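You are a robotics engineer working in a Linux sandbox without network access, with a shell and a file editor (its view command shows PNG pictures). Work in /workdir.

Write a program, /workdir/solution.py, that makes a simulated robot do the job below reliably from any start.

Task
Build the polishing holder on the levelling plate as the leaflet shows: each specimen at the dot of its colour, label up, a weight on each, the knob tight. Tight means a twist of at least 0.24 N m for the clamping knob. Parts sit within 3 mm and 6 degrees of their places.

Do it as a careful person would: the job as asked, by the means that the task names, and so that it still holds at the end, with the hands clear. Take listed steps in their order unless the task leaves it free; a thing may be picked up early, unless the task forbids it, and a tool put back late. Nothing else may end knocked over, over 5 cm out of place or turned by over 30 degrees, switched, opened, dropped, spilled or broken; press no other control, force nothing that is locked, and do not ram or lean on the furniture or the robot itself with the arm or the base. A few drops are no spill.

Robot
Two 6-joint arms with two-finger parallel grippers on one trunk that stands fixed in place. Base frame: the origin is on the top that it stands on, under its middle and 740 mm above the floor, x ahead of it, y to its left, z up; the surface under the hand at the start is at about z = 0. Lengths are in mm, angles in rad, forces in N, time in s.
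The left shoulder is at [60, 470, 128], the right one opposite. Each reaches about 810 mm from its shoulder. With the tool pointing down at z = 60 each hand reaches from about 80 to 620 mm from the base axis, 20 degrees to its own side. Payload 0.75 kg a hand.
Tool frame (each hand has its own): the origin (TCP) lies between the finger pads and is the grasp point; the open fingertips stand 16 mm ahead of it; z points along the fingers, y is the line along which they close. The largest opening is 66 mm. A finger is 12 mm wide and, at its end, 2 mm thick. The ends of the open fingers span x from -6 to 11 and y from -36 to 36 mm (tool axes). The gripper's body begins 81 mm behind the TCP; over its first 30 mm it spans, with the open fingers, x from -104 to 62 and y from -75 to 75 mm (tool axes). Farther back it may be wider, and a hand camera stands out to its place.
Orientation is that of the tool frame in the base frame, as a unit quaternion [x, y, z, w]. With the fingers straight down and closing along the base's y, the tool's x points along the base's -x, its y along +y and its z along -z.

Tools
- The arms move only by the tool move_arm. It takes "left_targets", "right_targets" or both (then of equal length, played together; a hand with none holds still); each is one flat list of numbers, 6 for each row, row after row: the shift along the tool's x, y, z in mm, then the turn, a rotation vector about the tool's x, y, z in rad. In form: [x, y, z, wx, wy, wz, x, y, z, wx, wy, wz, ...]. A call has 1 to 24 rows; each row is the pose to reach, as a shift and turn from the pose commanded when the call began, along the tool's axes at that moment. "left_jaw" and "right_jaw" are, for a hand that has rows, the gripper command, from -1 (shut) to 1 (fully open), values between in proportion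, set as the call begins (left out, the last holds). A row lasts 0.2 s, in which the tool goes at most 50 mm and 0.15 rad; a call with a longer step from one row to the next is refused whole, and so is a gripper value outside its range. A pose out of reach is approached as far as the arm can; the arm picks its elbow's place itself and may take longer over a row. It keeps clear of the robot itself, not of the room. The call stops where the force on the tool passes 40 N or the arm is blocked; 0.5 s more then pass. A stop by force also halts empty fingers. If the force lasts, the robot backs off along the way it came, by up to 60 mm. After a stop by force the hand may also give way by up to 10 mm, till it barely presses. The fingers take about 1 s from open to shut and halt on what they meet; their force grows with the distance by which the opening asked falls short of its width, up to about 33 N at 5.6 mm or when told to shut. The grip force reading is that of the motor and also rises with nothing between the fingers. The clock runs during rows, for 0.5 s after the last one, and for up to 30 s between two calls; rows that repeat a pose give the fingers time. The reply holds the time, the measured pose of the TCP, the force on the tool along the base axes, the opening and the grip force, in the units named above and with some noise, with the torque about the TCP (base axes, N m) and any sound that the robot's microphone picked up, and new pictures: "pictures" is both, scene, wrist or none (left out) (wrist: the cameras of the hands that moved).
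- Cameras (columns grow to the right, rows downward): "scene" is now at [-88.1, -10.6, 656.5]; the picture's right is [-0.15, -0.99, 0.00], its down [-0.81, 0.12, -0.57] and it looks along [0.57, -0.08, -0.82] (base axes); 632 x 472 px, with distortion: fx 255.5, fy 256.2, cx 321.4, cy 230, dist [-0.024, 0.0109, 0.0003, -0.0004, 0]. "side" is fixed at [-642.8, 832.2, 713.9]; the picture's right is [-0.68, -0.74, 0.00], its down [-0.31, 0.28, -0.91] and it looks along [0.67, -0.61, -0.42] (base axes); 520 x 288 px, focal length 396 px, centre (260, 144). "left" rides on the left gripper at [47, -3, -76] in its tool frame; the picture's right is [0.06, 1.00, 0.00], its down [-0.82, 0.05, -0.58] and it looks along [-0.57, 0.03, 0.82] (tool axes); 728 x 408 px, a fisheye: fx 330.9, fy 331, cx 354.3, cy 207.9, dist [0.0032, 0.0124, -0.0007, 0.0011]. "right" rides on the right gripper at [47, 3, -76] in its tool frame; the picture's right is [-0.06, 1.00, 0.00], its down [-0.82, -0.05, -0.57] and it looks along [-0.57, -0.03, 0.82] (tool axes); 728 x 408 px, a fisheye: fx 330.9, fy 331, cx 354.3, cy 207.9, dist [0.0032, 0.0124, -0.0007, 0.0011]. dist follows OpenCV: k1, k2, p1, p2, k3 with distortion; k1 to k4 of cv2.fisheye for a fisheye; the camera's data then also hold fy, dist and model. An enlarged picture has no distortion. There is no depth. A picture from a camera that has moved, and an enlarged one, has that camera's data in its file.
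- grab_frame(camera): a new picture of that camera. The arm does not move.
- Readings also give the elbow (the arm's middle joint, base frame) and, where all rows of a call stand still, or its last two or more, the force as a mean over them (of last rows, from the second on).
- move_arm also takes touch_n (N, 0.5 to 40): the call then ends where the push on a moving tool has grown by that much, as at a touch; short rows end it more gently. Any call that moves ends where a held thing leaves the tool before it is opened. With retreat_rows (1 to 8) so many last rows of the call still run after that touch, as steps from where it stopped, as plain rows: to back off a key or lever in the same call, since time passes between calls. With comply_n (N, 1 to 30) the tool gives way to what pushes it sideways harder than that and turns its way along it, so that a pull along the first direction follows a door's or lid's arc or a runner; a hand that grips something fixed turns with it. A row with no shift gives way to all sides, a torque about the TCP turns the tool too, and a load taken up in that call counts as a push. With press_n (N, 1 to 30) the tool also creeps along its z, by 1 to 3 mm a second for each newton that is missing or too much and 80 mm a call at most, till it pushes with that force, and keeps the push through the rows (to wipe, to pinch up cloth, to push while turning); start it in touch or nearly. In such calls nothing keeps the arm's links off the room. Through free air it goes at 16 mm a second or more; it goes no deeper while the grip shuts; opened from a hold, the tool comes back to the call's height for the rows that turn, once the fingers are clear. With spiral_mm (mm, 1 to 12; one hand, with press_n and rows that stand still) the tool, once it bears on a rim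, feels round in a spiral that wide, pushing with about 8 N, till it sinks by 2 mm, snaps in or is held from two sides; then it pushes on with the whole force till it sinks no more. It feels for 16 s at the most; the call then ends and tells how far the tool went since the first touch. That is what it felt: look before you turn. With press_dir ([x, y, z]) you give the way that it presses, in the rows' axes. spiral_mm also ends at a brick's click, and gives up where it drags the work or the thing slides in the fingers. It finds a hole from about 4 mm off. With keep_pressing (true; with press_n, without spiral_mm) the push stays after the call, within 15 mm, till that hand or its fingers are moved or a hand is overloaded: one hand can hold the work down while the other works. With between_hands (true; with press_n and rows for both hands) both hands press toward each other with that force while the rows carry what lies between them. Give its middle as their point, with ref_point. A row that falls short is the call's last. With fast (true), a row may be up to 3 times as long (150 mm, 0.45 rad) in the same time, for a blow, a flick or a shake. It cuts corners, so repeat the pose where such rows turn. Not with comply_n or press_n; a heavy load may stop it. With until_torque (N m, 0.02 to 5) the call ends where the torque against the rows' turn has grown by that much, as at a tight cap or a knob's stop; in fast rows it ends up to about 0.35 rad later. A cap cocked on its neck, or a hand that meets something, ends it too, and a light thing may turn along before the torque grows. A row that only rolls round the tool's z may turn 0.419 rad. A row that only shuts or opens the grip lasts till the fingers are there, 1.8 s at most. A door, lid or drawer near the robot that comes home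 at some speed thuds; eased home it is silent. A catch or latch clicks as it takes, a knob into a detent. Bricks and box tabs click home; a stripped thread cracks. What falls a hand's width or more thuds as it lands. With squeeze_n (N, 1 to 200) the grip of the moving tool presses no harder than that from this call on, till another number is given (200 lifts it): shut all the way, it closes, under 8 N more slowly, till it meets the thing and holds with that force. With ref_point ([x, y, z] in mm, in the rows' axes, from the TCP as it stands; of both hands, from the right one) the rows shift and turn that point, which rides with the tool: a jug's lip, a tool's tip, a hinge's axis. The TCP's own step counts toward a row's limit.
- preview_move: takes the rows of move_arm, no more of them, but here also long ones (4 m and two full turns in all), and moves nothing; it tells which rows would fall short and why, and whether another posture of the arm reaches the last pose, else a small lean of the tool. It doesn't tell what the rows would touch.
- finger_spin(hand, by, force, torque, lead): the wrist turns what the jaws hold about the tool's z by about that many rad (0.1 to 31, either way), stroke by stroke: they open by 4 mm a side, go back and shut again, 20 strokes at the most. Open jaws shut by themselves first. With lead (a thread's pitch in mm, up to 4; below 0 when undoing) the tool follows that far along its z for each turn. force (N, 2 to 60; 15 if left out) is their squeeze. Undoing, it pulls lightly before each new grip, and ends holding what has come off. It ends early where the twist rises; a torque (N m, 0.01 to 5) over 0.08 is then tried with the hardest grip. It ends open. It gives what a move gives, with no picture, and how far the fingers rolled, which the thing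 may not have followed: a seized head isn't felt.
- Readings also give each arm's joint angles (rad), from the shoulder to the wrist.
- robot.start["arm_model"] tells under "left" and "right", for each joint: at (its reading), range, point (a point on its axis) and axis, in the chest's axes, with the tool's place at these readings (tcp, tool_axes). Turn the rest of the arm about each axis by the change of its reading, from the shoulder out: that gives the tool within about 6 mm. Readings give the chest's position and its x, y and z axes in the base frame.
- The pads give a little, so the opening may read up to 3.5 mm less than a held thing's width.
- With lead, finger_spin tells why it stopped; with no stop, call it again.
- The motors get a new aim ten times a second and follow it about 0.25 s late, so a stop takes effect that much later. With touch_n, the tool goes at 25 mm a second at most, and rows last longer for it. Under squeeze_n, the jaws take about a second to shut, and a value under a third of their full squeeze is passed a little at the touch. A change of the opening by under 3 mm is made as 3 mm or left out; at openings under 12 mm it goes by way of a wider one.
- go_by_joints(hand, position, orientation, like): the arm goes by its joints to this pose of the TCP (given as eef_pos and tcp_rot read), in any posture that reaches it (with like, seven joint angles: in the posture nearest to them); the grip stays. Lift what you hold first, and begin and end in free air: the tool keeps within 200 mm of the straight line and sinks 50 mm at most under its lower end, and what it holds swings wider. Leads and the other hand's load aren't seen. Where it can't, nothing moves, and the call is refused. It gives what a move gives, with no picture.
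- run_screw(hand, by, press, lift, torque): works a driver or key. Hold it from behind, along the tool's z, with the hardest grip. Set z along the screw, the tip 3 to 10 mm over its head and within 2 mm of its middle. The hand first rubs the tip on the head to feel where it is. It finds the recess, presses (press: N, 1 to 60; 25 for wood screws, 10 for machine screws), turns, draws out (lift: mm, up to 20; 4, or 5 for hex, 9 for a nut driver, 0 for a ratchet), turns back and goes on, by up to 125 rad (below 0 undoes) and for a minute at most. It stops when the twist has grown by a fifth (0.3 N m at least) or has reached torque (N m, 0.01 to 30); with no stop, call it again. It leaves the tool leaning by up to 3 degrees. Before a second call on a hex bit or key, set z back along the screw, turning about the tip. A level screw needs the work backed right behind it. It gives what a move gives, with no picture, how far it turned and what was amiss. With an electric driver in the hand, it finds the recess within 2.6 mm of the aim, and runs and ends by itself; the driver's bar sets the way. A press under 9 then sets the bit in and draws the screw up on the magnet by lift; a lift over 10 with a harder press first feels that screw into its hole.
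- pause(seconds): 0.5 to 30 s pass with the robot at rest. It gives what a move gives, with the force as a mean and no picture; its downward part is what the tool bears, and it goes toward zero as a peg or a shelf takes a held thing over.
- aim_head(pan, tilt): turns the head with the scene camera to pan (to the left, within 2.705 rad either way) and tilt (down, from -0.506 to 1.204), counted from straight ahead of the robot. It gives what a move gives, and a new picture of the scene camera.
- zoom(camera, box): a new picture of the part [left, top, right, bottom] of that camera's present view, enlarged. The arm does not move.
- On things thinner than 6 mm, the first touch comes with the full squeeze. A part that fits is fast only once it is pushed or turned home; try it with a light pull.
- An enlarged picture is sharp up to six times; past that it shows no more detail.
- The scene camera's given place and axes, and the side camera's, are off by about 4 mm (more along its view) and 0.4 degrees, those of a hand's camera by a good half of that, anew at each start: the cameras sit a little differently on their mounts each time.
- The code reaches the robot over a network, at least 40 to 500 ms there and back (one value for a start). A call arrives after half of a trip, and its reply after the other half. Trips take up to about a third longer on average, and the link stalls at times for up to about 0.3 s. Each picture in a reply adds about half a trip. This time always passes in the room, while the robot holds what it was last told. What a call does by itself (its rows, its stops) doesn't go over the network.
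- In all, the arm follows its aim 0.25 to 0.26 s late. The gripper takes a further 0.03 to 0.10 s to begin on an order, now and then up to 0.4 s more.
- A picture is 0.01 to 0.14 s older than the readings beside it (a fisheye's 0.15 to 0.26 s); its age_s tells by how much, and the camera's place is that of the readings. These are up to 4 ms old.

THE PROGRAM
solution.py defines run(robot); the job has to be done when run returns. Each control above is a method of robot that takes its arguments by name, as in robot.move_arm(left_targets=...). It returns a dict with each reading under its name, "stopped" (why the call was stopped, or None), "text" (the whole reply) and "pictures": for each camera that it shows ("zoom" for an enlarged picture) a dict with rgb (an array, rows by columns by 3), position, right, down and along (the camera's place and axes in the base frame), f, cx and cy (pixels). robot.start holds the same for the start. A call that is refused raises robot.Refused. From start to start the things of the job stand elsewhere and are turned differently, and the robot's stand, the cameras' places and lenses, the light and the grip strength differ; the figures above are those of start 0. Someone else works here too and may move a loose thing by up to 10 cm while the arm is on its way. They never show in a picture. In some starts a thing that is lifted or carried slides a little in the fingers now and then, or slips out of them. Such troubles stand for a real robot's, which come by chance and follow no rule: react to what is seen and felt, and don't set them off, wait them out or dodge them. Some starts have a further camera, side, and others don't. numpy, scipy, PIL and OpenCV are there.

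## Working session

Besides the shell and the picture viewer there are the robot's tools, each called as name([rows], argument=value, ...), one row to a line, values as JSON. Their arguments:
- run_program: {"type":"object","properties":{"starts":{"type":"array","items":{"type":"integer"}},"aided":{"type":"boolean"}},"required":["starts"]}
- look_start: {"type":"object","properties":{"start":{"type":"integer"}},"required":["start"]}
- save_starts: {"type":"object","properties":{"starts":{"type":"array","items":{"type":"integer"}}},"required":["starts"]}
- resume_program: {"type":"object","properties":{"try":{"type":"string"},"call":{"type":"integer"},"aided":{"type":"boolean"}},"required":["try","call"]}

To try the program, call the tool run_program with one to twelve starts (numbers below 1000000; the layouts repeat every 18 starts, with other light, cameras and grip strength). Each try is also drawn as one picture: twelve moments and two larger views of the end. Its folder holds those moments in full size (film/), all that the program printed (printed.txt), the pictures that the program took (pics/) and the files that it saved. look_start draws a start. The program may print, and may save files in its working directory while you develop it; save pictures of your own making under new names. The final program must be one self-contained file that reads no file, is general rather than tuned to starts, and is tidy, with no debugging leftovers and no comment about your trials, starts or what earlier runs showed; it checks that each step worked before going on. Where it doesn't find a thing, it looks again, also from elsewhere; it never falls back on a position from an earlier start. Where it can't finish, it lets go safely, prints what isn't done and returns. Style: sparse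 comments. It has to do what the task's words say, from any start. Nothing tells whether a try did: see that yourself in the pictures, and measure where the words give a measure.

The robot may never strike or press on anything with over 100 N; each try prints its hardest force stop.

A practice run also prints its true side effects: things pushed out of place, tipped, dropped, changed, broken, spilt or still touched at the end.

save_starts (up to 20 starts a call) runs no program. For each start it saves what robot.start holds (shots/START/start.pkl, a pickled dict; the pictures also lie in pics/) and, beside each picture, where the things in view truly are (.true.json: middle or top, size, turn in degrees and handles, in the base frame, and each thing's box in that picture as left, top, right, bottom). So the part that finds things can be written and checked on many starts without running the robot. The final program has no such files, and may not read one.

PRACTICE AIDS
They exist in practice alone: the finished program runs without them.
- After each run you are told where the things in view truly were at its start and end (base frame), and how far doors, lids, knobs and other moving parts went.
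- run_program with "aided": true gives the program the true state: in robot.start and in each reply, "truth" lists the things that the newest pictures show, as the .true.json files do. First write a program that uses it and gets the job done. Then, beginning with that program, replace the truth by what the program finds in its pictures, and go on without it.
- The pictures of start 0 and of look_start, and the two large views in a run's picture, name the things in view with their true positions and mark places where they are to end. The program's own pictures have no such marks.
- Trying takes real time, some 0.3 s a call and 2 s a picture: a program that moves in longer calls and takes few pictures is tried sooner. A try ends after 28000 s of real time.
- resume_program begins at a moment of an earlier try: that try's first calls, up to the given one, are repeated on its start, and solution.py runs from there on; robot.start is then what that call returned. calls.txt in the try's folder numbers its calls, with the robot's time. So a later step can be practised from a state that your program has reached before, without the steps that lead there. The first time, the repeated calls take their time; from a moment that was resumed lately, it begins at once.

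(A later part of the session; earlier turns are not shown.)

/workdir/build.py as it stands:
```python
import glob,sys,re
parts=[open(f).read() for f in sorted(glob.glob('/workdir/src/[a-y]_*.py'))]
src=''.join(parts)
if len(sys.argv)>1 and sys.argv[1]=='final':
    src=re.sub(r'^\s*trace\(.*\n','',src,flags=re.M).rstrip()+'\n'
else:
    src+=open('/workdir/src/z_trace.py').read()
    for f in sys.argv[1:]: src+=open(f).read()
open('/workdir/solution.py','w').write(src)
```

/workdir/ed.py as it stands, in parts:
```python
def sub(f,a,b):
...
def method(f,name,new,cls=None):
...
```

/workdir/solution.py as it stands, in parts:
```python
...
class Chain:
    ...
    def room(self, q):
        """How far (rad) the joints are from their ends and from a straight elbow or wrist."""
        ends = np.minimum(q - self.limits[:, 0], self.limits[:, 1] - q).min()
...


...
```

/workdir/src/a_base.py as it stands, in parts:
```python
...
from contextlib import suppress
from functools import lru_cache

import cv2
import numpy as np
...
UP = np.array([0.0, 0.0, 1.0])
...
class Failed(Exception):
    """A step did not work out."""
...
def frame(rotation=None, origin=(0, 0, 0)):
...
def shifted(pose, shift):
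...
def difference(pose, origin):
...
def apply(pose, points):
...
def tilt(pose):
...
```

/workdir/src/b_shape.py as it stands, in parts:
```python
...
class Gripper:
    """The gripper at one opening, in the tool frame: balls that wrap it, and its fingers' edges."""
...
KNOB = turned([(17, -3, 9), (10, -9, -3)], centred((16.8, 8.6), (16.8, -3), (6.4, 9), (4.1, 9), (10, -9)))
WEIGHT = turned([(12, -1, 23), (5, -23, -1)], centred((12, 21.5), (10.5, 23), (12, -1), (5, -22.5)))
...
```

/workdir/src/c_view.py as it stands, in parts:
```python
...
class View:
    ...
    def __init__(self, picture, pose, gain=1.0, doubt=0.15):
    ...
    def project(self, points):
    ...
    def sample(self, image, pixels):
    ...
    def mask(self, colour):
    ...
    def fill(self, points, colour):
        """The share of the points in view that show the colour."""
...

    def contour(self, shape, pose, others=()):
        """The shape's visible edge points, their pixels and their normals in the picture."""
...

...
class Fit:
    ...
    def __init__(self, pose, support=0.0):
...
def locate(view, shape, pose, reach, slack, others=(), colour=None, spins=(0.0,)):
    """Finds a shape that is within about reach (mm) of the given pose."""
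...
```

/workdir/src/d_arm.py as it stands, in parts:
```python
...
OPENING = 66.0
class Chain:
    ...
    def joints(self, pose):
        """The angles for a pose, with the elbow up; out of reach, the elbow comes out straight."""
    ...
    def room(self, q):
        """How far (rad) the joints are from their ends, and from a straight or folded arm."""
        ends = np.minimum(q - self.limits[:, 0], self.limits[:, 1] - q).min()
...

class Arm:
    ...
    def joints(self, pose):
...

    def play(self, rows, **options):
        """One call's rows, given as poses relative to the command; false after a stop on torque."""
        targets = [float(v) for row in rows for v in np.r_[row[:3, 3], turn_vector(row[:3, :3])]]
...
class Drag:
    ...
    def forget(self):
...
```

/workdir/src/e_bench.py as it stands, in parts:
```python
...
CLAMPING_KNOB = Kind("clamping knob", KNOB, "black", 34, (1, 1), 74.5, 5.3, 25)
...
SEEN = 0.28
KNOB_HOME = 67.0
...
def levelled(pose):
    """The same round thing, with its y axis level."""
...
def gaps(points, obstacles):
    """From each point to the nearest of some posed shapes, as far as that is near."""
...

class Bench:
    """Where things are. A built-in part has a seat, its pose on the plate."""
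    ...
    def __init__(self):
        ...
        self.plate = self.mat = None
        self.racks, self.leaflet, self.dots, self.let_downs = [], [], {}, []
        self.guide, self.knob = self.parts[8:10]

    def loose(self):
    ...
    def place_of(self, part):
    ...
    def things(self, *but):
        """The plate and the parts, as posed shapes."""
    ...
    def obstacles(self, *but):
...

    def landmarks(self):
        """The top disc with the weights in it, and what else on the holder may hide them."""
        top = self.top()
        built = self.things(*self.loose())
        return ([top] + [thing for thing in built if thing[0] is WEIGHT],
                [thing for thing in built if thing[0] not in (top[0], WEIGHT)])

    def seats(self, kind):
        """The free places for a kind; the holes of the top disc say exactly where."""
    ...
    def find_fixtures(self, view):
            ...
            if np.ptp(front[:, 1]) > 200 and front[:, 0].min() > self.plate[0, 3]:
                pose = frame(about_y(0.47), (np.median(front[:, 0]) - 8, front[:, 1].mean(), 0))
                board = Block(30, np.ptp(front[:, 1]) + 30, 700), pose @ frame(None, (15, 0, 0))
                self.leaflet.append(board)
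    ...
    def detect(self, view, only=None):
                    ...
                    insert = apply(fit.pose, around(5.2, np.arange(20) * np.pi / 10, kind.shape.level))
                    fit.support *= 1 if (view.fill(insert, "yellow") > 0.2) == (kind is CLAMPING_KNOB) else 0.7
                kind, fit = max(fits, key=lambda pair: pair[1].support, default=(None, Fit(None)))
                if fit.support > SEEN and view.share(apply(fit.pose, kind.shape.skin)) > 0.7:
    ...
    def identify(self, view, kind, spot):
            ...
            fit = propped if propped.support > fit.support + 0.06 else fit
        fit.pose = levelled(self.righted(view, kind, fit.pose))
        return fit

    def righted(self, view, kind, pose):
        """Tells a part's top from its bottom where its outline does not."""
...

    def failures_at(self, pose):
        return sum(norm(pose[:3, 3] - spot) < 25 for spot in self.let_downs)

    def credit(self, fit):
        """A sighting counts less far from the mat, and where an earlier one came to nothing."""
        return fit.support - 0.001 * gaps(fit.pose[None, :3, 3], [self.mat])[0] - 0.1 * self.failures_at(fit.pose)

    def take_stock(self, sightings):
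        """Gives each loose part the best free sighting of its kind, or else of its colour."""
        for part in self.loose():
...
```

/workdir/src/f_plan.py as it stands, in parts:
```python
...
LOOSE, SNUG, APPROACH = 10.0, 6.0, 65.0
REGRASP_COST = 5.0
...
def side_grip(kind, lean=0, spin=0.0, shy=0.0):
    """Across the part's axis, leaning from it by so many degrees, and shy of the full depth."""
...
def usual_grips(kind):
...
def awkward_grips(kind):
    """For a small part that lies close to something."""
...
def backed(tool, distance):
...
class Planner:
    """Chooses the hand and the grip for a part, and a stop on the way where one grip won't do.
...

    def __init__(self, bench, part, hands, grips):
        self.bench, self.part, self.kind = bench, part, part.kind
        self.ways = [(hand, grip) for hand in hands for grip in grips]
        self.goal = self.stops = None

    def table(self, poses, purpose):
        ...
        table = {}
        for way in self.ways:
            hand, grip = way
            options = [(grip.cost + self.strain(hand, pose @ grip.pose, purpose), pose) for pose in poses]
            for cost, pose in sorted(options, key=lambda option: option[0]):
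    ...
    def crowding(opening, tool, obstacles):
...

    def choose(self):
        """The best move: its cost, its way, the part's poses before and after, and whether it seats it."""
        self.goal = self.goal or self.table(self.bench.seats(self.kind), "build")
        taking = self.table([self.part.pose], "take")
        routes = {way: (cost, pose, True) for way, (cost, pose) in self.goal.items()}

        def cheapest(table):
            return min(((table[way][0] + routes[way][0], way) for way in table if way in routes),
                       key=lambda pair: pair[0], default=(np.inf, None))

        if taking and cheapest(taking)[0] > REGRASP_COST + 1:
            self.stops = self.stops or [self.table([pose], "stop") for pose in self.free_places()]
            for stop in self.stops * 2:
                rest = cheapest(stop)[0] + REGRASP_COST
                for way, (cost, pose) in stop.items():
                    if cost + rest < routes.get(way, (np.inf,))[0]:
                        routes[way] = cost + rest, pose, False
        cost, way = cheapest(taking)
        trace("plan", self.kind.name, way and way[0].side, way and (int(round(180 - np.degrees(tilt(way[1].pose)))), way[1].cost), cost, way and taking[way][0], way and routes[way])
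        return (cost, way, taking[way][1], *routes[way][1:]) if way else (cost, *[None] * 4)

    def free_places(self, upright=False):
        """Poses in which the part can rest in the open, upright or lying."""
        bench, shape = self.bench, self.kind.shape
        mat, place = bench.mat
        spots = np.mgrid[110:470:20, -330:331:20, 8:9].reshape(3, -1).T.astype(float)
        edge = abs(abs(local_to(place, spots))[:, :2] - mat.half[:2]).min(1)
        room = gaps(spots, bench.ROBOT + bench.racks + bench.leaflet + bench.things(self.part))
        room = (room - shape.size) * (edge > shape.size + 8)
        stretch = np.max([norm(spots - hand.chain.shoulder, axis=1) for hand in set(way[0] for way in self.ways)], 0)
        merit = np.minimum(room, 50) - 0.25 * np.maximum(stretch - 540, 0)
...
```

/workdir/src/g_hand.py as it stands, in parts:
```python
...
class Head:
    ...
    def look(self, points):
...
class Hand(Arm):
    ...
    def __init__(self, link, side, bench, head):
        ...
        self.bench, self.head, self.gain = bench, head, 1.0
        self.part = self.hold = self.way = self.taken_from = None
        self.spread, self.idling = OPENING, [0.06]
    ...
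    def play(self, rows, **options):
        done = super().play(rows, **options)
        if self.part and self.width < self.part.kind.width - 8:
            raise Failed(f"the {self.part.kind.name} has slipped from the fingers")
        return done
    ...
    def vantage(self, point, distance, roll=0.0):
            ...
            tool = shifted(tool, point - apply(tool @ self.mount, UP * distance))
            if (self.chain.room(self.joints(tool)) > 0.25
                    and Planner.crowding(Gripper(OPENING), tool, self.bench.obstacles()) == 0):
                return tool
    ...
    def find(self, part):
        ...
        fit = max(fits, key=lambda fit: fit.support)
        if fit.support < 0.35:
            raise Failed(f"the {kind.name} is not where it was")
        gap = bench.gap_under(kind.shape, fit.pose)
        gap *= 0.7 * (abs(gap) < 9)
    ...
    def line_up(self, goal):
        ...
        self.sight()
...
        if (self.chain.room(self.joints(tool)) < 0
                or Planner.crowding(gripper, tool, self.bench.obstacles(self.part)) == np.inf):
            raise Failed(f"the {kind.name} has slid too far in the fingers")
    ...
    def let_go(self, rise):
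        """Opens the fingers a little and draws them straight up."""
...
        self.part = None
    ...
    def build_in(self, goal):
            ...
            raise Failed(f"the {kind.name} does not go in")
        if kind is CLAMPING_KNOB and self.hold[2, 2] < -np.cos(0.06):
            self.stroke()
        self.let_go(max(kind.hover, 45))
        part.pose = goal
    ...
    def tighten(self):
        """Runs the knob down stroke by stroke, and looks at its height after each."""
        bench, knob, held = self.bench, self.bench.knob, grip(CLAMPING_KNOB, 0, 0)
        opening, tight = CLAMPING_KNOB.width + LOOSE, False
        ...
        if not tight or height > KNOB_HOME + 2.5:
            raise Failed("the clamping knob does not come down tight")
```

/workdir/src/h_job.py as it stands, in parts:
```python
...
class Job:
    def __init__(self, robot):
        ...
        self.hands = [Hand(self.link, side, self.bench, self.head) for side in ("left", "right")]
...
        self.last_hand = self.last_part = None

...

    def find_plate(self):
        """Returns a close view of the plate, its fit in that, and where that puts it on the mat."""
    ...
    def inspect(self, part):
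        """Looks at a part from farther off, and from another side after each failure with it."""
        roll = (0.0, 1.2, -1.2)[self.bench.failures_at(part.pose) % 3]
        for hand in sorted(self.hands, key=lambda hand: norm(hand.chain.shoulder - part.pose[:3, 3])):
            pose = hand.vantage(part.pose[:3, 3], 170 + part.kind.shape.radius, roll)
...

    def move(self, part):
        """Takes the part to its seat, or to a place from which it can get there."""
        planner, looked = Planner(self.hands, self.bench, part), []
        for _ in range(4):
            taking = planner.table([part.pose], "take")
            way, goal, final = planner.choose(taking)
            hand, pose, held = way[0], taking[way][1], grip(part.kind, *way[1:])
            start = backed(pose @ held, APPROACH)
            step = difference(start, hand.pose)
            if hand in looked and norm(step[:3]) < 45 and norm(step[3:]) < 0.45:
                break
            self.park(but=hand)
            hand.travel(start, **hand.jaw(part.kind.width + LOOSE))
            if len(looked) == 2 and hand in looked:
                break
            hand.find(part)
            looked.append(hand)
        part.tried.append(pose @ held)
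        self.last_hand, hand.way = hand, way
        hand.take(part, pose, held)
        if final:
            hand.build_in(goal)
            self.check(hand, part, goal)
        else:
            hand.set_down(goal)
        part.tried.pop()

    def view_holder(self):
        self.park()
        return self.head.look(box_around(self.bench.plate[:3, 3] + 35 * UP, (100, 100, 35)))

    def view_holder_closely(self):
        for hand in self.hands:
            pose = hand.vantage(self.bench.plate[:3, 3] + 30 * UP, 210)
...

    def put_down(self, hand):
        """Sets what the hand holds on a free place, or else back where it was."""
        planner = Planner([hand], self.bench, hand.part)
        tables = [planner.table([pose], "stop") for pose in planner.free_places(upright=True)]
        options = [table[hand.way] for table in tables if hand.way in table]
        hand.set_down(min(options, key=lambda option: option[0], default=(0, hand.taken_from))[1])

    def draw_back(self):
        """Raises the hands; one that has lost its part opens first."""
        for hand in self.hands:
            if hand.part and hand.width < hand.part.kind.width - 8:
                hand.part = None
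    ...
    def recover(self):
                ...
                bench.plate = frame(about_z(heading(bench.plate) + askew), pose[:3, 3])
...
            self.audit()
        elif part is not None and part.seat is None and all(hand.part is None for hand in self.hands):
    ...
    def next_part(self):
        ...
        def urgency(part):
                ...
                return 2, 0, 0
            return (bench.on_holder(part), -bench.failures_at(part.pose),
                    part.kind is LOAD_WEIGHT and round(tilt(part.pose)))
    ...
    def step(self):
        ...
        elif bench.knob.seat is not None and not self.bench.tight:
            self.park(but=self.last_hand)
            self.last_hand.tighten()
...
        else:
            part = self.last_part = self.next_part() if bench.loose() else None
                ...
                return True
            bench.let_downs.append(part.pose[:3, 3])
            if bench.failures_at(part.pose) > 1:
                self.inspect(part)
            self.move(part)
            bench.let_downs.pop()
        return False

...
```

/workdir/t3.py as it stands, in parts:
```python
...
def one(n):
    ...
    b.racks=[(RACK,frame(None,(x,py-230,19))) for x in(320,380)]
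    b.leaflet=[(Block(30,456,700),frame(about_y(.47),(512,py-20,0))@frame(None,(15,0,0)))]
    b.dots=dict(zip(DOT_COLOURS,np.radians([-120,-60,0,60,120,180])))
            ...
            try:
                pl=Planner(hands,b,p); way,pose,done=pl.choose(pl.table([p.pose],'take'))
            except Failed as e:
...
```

```bash
cd /workdir && python3 - <<'E'
from ed import *
sub('d_arm.py','from their ends, and from a straight or folded arm.','from their ends and from a straight elbow or wrist.')
sub('f_plan.py','''    def __init__(self, bench, part, hands, grips):
        self.bench, self.part, self.kind = bench, part, part.kind
        self.ways = [(hand, grip) for hand in hands for grip in grips]
        self.goal = self.stops = None
''','''    def __init__(self, bench, part, hands, grips, spare_grips=()):
        self.bench, self.part, self.kind = bench, part, part.kind
        self.hands, self.grips, self.spare_grips = hands, grips, spare_grips
        self.goal = self.stops = None
''')
sub('f_plan.py','''        for way in self.ways:
            hand, grip = way
''','''        for way in product(self.hands, self.grips):
            hand, grip = way
''')
sub('f_plan.py','''for hand in set(way[0] for way in self.ways)], 0)''','''for hand in self.hands], 0)''')
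sub('a_base.py','from functools import lru_cache\n','from functools import lru_cache\nfrom itertools import product\n')
method('f_plan.py','choose','''
    def choose(self):
        """The best way, the part's poses before and after the move, and whether that seats it."""
        self.goal = self.goal or self.table(self.bench.seats(self.kind), "build")
        taking = self.table([self.part.pose], "take")
        routes = {way: (cost, pose, True) for way, (cost, pose) in self.goal.items()}

        def cheapest(table):
            return min(((table[way][0] + routes[way][0], way) for way in table if way in routes),
                       key=lambda pair: pair[0], default=(np.inf, None))

        if taking and cheapest(taking)[0] > REGRASP_COST + 1:
            self.stops = self.stops or [self.table([pose], "stop") for pose in self.free_places()]
            for stop in self.stops * 2:
                rest = cheapest(stop)[0] + REGRASP_COST
                for way, (cost, pose) in stop.items():
                    if cost + rest < routes.get(way, (np.inf,))[0]:
                        routes[way] = cost + rest, pose, False
        cost, way = cheapest(taking)
        if self.spare_grips and (way is None or taking[way][0] > 6):
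            self.grips, self.spare_grips = self.grips + self.spare_grips, ()
            self.goal = self.stops = None
            return self.choose()
        if way is None:
            raise Failed(f"no way to take the {self.kind.name}")
        trace("plan", self.kind.name, way[0].side, f"{180 - np.degrees(tilt(way[1].pose)):.0f}/{way[1].cost}", cost, taking[way][0], routes[way])
        return way, taking[way][1], *routes[way][1:]
''')
# hand
sub('g_hand.py','self.part = self.hold = self.way = self.taken_from = None','self.part = self.grip = self.hold = self.taken_from = None')
sub('g_hand.py','''        if self.part and self.width < self.part.kind.width - 8:
            raise''','''        if self.has_lost_part():
            raise''')
sub('g_hand.py','''    def play(self, rows, **options):
        done''','''    def has_lost_part(self):
        return self.part is not None and self.width < self.grip.width - 8

    def play(self, rows, **options):
        done''')
sub('g_hand.py','''            if (self.chain.room(self.joints(tool)) > 0.25
                    and Planner.crowding(Gripper(OPENING), tool, self.bench.obstacles()) == 0):''','''            if (self.chain.room(self.joints(tool)) > 0.25 and norm((tool[:3, 3] - self.chain.shoulder)[:2]) > 150
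                    and Planner.crowding(OPENING, tool, self.bench.obstacles()) == 0):''')
method('g_hand.py','take','''
    def take(self, part, pose, grip):
        """Grips the part, which lies at that pose, and lifts it."""
        kind, bench = part.kind, self.bench
        self.glide(backed(pose @ grip.pose, 24))
        others = bench.racks + bench.things(part)
        fit = locate(self.look(), kind.shape, pose, 8, (5, 0.05, 0.05), others, kind.colour)
        if fit.support < SEEN:
            raise Failed(f"the {kind.name} has moved")
        part.pose, tool = fit.pose, fit.pose @ grip.pose
        loose, snug = (Planner.crowding(grip.width + spare, tool, bench.obstacles(part)) for spare in (LOOSE, SNUG))
        if loose > snug + 1:
            self.set_opening(grip.width + SNUG)
        self.glide(backed(tool, 16), backed(tool, 1), pace=6)
        self.settle(tool)
        trace("take", kind.name, tool, self.pose)
        self.hold = inv(self.pose) @ part.pose
        self.set_opening(0)
        if not -6 < self.width - grip.width < 2.5:
            raise Failed(f"the fingers missed the {kind.name}")
        self.part, self.grip, self.taken_from = part, grip, part.pose
        self.drag.forget()
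        self.glide(shifted(tool, UP * 48), pace=9)
''')
sub('g_hand.py','''        tool, gripper = self.tool_for(goal, 0), Gripper(kind.width + SNUG)
        if (self.chain.room(self.joints(tool)) < 0
                or Planner.crowding(gripper, tool, self.bench.obstacles(self.part)) == np.inf):''','''        tool = self.tool_for(goal, 0)
        if (self.chain.room(self.joints(tool)) < 0
                or Planner.crowding(kind.width + SNUG, tool, self.bench.obstacles(self.part)) == np.inf):''')
sub('g_hand.py','self.set_opening(self.part.kind.width + SNUG)','self.set_opening(self.grip.width + SNUG)')
sub('g_hand.py','''        if kind is CLAMPING_KNOB and self.hold[2, 2] < -np.cos(0.06):
            self.stroke()
''','')
sub('g_hand.py','grip(CLAMPING_KNOB, 0, 0)','side_grip(CLAMPING_KNOB).pose')
sub('g_hand.py','''            raise Failed("the clamping knob does not come down tight")''','''            raise Failed("the clamping knob does not come down tight")
        bench.tight, knob.seat = True, frame(None, UP * KNOB_HOME)''')
sub('g_hand.py','''        if fit.support < 0.35:
            raise Failed(f"the {kind.name} is not where it was")''','''        if fit.support < 0.35:
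            bench.mirages.append(part.pose)
            raise Failed(f"the {kind.name} is not where it was")''')
# bench
sub('e_bench.py','''        self.racks, self.leaflet, self.dots, self.let_downs = [], [], {}, []
        self.guide, self.knob = self.parts[8:10]
''','''        self.racks, self.leaflet, self.dots = [], [], {}
        self.failures, self.mirages = [], []
        self.guide, self.knob = self.parts[8:10]
        self.tight = False
''')
method('e_bench.py','landmarks','''
    def landmarks(self):
        """The top disc with what stands firm on it, and what else on the holder may hide them."""
        top, firm = self.top(), (WEIGHT, KNOB) if self.tight else ()
        built = self.things(*self.loose())
        return ([top] + [thing for thing in built if thing[0] in firm],
                [thing for thing in built if thing[0] not in (top[0], *firm)])
''')
sub('e_bench.py','''    def failures_at(self, pose):
        return sum(norm(pose[:3, 3] - spot) < 25 for spot in self.let_downs)

''','')
method('e_bench.py','credit','''
    def credit(self, fit):
        """A sighting counts less far from the mat, and where a close look has shown nothing."""
        off_mat = gaps(fit.pose[None, :3, 3], [self.mat])[0]
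        return fit.support - 0.001 * off_mat - 0.15 * count_near(fit.pose, self.mirages)
''')
sub('e_bench.py','''class Bench:''','''def count_near(pose, poses):
    return sum(norm((pose - other)[:3, 3]) < 25 for other in poses)


class Bench:''')
sub('e_bench.py','(np.median(front[:, 0]) - 8, front[:, 1].mean(), 0))','(np.median(front[:, 0]) - 3, front[:, 1].mean(), 0))')
sub('e_bench.py','np.ptp(front[:, 1]) + 30, 700)','np.ptp(front[:, 1]) + 16, 700)')
sub('e_bench.py','''                    fit.support *= 1 if (view.fill(insert, "yellow") > 0.2) == (kind is CLAMPING_KNOB) else 0.7
''','''                    fit.support *= 1 if (view.fill(insert, "yellow") > 0.2) == (kind is CLAMPING_KNOB) else 0.7
''')
sub('e_bench.py','''        fit.pose = levelled(self.righted(view, kind, fit.pose))
''','''        if kind.colour not in ("black", "white"):
            fit.support *= min(1.0, 1.2 - view.spill(apply(fit.pose, shape.skin), kind.colour))
        fit.pose = levelled(self.righted(view, kind, fit.pose))
''')
sub('c_view.py','''    def contour(self''','''    def spill(self, corners, colour):
        """The share of a line around a convex body that shows the colour."""
        hull = cv2.convexHull(self.project(corners).astype(np.float32))[:, 0]
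        return self.sample(self.mask(colour), hull + 0.35 * (hull - hull.mean(0))).mean()

    def contour(self''')
# job
sub('h_job.py','''        self.ready = self.bench.tight = False
        self.last_hand = self.last_part = None''','''        self.ready, self.last_part = False, None''')
method('h_job.py','move','''
    def move(self, part):
        """Takes the part to its seat, or to a place from which it can get there."""
        planner = Planner(self.bench, part, self.hands, usual_grips(part.kind), awkward_grips(part.kind))
        looked = []
        for _ in range(4):
            (hand, grip), pose, goal, final = planner.choose()
            start = backed(pose @ grip.pose, APPROACH)
            step = difference(start, hand.pose)
            if hand in looked and norm(step[:3]) < 45 and norm(step[3:]) < 0.45 and hand.spread == grip.width + LOOSE:
                break
            self.park(but=hand)
            hand.travel(start, **hand.jaw(grip.width + LOOSE))
            if len(looked) >= 2 and hand in looked:
                break
            hand.find(part)
            looked.append(hand)
        part.tried.append(pose @ grip.pose)
        hand.take(part, pose, grip)
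        if final:
            hand.build_in(goal)
            self.check(hand, part, goal)
        else:
            hand.set_down(goal)
        part.tried.pop()

    def tighten(self):
        """Has the knob tightened by the hand that reaches it best."""
        tool = self.bench.place_of(self.bench.knob) @ side_grip(CLAMPING_KNOB).pose
        hand = min(self.hands, key=lambda hand: norm(hand.chain.shoulder - tool[:3, 3]))
        self.park(but=hand)
        hand.tighten()
''')
sub('h_job.py','''        tool = self.bench.place_of(self.bench.knob) @ side_grip(CLAMPING_KNOB).pose
        hand = min(self.hands, key=lambda hand: norm(hand.chain.shoulder - tool[:3, 3]))
''','''        hand = self.nearest_first(self.bench.plate)[0]
''')
sub('h_job.py','''    def find_plate(self):''','''    def nearest_first(self, pose):
        return sorted(self.hands, key=lambda hand: norm(hand.chain.shoulder - pose[:3, 3]))

    def find_plate(self):''')
sub('h_job.py','''        roll = (0.0, 1.2, -1.2)[self.bench.failures_at(part.pose) % 3]
        for hand in sorted(self.hands, key=lambda hand: norm(hand.chain.shoulder - part.pose[:3, 3])):''','''        roll = (0.0, 1.2, -1.2)[count_near(part.pose, self.bench.failures) % 3]
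        for hand in self.nearest_first(part.pose):''')
sub('h_job.py','''    def view_holder_closely(self):
        for hand in self.hands:''','''    def view_holder_closely(self):
        for hand in self.nearest_first(self.bench.plate):''')
method('h_job.py','put_down','''
    def put_down(self, hand):
        """Sets what the hand holds on a free place, or else back where it was."""
        planner = Planner(self.bench, hand.part, [hand], [hand.grip])
        options = [option for pose in planner.free_places(upright=True)
                   for option in planner.table([pose], "stop").values()]
        hand.set_down(min(options, key=lambda option: option[0], default=(0, hand.taken_from))[1])
''')
sub('h_job.py','if hand.part and hand.width < hand.part.kind.width - 8:','if hand.has_lost_part():')
sub('h_job.py','-bench.failures_at(part.pose),','-count_near(part.pose, bench.failures),')
sub('h_job.py','''            self.park(but=self.last_hand)
            self.last_hand.tighten()
            self.bench.tight = True
''','''            self.tighten()
''')
sub('h_job.py','''            bench.let_downs.append(part.pose[:3, 3])
            if bench.failures_at(part.pose) > 1:
                self.inspect(part)
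            self.move(part)
            bench.let_downs.pop()
''','''            bench.failures.append(part.pose)
            if count_near(part.pose, bench.failures) > 1:
                self.inspect(part)
            self.move(part)
            bench.failures.pop()
''')
sub('h_job.py','bench.knob.seat is not None and not self.bench.tight:\n            self.tighten','bench.knob.seat is not None and not bench.tight:\n            self.tighten')
sub('h_job.py','if bench.knob.seat is not None and not self.bench.tight:','if bench.knob.seat is not None and not bench.tight:')
E
grep -n "let_downs\|last_hand\|\.way\b\|failures_at" src/*.py
sed -i "s/pl=Planner(hands,b,p); way,pose,done=pl.choose(pl.table(\[p.pose\],'take'))/pl=Planner(b,p,hands,usual_grips(p.kind),awkward_grips(p.kind)); way,_,pose,done=pl.choose()/; s/(512,py-20,0)/(518,py-20,0)/" t3.py; OMP_NUM_THREADS=1 python3 t3.py | sed 's/\/0\.0//g'
```

```text
0 3s spe r12:0.5+0.2 | gre r0:0.1+0.0 | bla r0:0.1+0.0 | yel r0:0.1+0.1 | red r0:0.1+0.1 | blu r0:0.1+0.0 | whi r0:0.1+0.0 | spa l24:1.2+0.7 | gui l24:0.5+0.5 | cla l24:0.4+0.7 | loa r0:0.0+0.0 | loa r0:0.0+0.0 | loa r0:0.1+0.0 | loa r0:0.0+0.0 | loa r0:0.0+0.1 | loa r0:0.0+0.1
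1 3s spe r12:0.5+0.2 | gre r0:0.1+0.0 | bla r0:0.1+0.0 | yel r0:0.1+0.1 | red r0:0.1+0.1 | blu r12:0.6+0.2 | whi r0:0.1+0.0 | spa l24:1.2+0.7 | gui l24:0.5+0.5 | cla l24:0.4+0.7 | loa r0:0.1+0.0 | loa r0:0.1+0.0 | loa r0:0.1+0.0 | loa r0:0.0+0.0 | loa r0:0.0+0.1 | loa r0:0.1+0.1
2 7s spe l0:0.1+0.2 | gre r0:0.0+0.0 | bla r0:0.1+0.0 | yel r0:0.1+0.0 | red r0:0.0+0.0 | blu r0:0.1+0.3 | whi r0:0.0+0.4 | spa l0:0.2+0.2 | gui l0:0.1+0.2 | cla l12:0.4+0.2 | loa r0:0.0+0.0 | loa r0:0.0+0.0 | loa r0:0.0+0.0 | loa r0:0.0+0.0 | loa r136:1.2+9.0 l44:1.5+1.3 | loa r12:0.1+0.3
3 4s spe l12:0.2+0.3 | gre r0:0.1+0.0 | bla r0:0.1+0.0 | yel r0:0.1+0.0 | red r0:0.1+0.0 | blu r0:0.1+0.1 | whi r0:0.1+0.1 | spa l12:0.4+0.4 | gui l12:0.1+0.2 | cla l12:0.1+0.4 | loa r0:0.0+0.0 | loa r0:0.1+0.0 | loa r0:0.1+0.0 | loa r0:0.0+0.0 | loa r0:0.0+0.1 | loa r0:0.0+0.1
4 4s spe l0:0.1+0.2 | gre r0:0.1+0.0 | bla r0:0.1+0.0 | yel r0:0.1+0.0 | red r0:0.1+0.0 | blu r0:0.1+0.3 | whi r0:0.0+0.4 | spa l0:0.6+0.2 | gui l0:0.1+0.2 | cla l0:0.2+0.1 | loa r0:0.0+0.0 | loa r0:0.0+0.0 | loa r0:0.1+0.0 | loa r0:0.0+0.0 | loa r12:0.1+0.3 | loa r12:0.1+0.3
5 4s spe l0:0.1+0.2 | gre r0:0.1+0.0 | bla r0:0.1+0.0 | yel r12:0.2+0.1 | red r0:0.1+0.0 | blu r12:0.2+0.3 | whi r0:0.0+0.4 | spa l0:0.3+0.2 | gui l0:0.1+0.2 | cla l12:0.6+0.2 | loa r0:0.0+0.0 | loa r0:0.0+0.0 | loa r0:0.1+0.0 | loa r0:0.0+0.0 | loa r12:0.1+0.3 | loa r12:0.1+0.3
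6 8s spe l0:0.1+0.2 | gre r0:0.0+0.0 | bla l0:0.0+0.0 | yel r0:0.1+0.0 | red r0:0.0+0.0 | blu r0:0.1+0.3 | whi r0:0.0+0.4 | spa l0:0.1+0.2 | gui l0:0.1+0.2 | cla l0:0.2+0.1 | loa r0:0.0+0.0 | loa r0:0.0+0.0 | loa r0:0.0+0.0 | loa r144:0.9+9.4 l44:1.5+1.3 | loa r0:0.0+0.0 | loa r12:0.1+0.3
7 4s spe l0:0.1+0.2 | gre r12:0.1+0.2 | bla r0:0.0+0.0 | yel r12:0.2+0.1 | red r12:0.3+0.2 | blu r12:0.1+0.7 | whi l24:0.5+0.9 | spa l12:0.6+0.2 | gui l0:0.1+0.2 | cla l0:0.1+0.1 | loa r0:0.0+0.0 | loa r0:0.0+0.0 | loa r12:0.1+0.1 | loa r12:0.1+0.2 | loa r24:0.4+0.6 | loa r24:0.4+0.9
8 4s spe l0:0.1+0.2 | gre r12:0.1+0.2 | bla r0:0.0+0.0 | yel r0:0.1+0.0 | red r0:0.0+0.1 | blu r12:0.1+0.7 | whi l24:0.5+0.9 | spa l0:0.2+0.2 | gui l0:0.1+0.2 | cla l0:0.1+0.1 | loa r0:0.0+0.0 | loa r0:0.0+0.0 | loa r12:0.1+0.1 | loa r12:0.1+0.2 | loa r24:0.4+0.6 | loa r24:0.4+0.9
9 4s spe l0:0.1+0.2 | gre r0:0.1+0.0 | bla r0:0.1+0.0 | yel r0:0.1+0.0 | red r12:0.7+0.2 | blu r0:0.1+0.3 | whi r0:0.0+0.4 | spa l12:0.7+0.3 | gui l0:0.1+0.2 | cla l0:0.2+0.1 | loa r0:0.0+0.0 | loa r0:0.0+0.0 | loa r0:0.0+0.0 | loa r0:0.0+0.0 | loa r12:0.1+0.3 | loa r12:0.1+0.3
10 8s spe r12:0.5+0.2 | gre r0:0.1+0.0 | bla r0:0.1+0.0 | yel r0:0.1+0.1 | red r0:0.0+0.1 | blu r0:0.1+0.0 | whi r0:0.1+0.0 | spa l24:0.1+0.7 | gui l24:0.5+0.5 | cla l24:0.4+0.7 | loa r110:0.5+7.8 l44:1.4+1.2 | loa r0:0.0+0.0 | loa r0:0.0+0.0 | loa r0:0.0+0.0 | loa r0:0.0+0.0 | loa r0:0.0+0.1
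11 4s spe l0:0.1+0.2 | gre r0:0.0+0.0 | bla r12:0.2+0.1 | yel r0:0.1+0.0 | red r0:0.1+0.0 | blu r0:0.1+0.3 | whi r0:0.0+0.4 | spa l0:0.1+0.2 | gui l0:0.1+0.2 | cla l0:0.1+0.1 | loa r0:0.0+0.0 | loa r0:0.0+0.0 | loa r0:0.0+0.0 | loa r0:0.0+0.0 | loa r12:0.1+0.3 | loa r12:0.1+0.3
12 8s spe l0:0.1+0.2 | gre r0:0.1+0.0 | bla r0:0.1+0.0 | yel r0:0.1+0.0 | red r0:0.1+0.0 | blu r12:0.3+0.3 | whi r0:0.1+0.4 | spa l0:0.2+0.2 | gui l0:0.1+0.2 | cla l0:0.2+0.1 | loa r0:0.0+0.0 | loa r0:0.0+0.0 | loa r0:0.1+0.0 | loa r90:5.7+7.6@[ 498. -161.]t90 r52:0.9+1.7 | loa r12:0.1+0.3 | loa r12:0.1+0.3
13 8s spe l0:0.1+0.2 | gre r0:0.0+0.0 | bla r0:0.1+0.0 | yel r0:0.1+0.0 | red r0:0.1+0.0 | blu r12:0.2+0.3 | whi r0:0.0+0.4 | spa l0:0.2+0.2 | gui l0:0.1+0.2 | cla l0:0.5+0.1 | loa r0:0.0+0.0 | loa r0:0.0+0.0 | loa r0:0.0+0.0 | loa r136:1.2+8.9 l44:1.5+1.3 | loa r0:0.0+0.0 | loa r44:2.3+1.5
14 4s spe l0:0.1+0.2 | gre r0:0.0+0.0 | bla r0:0.1+0.0 | yel r0:0.1+0.0 | red r0:0.1+0.0 | blu r0:0.1+0.3 | whi r0:0.0+0.4 | spa l0:0.2+0.2 | gui l0:0.1+0.2 | cla l0:0.2+0.1 | loa r0:0.0+0.0 | loa r0:0.0+0.0 | loa r0:0.0+0.0 | loa r0:0.0+0.0 | loa r12:0.1+0.3 | loa r12:0.1+0.3
15 13s spe l0:0.1+0.2 | gre r0:0.1+0.0 | bla r12:0.5+0.1 | yel r0:0.1+0.0 | red r0:0.1+0.0 | blu r0:0.1+0.3 | whi r0:0.0+0.4 | spa l0:0.1+0.2 | gui l0:0.1+0.2 | cla l0:0.1+0.1 | loa r128:0.7+8.5 r44:1.5+1.3 | loa r0:0.0+0.0 | loa r0:0.1+0.0 | loa r52:5.4+1.7@[ 472. -137.]t90 | loa r12:0.1+0.3 | loa r12:0.1+0.3
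16 4s spe l0:0.2+0.2 | gre r0:0.0+0.0 | bla r0:0.1+0.0 | yel r0:0.1+0.0 | red r0:0.0+0.0 | blu r0:0.1+0.3 | whi r0:0.0+0.4 | spa l24:0.5+0.5 | gui l0:0.1+0.2 | cla l0:0.1+0.1 | loa r0:0.0+0.0 | loa r0:0.0+0.0 | loa r0:0.0+0.0 | loa r0:0.0+0.0 | loa r12:0.1+0.3 | loa r12:0.1+0.3
17 4s spe l0:0.1+0.2 | gre r0:0.1+0.0 | bla r12:0.2+0.1 | yel r0:0.1+0.0 | red r0:0.1+0.0 | blu r0:0.1+0.2 | whi r0:0.1+0.4 | spa l0:0.1+0.2 | gui l0:0.1+0.2 | cla l0:0.2+0.1 | loa r0:0.0+0.0 | loa r0:0.0+0.0 | loa r0:0.1+0.0 | loa r0:0.0+0.0 | loa r12:0.1+0.3 | loa r12:0.1+0.3
```

```bash
cd /workdir && export OMP_NUM_THREADS=1; python3 build.py && python3 -c "import solution"
```

```text
(no output)
```

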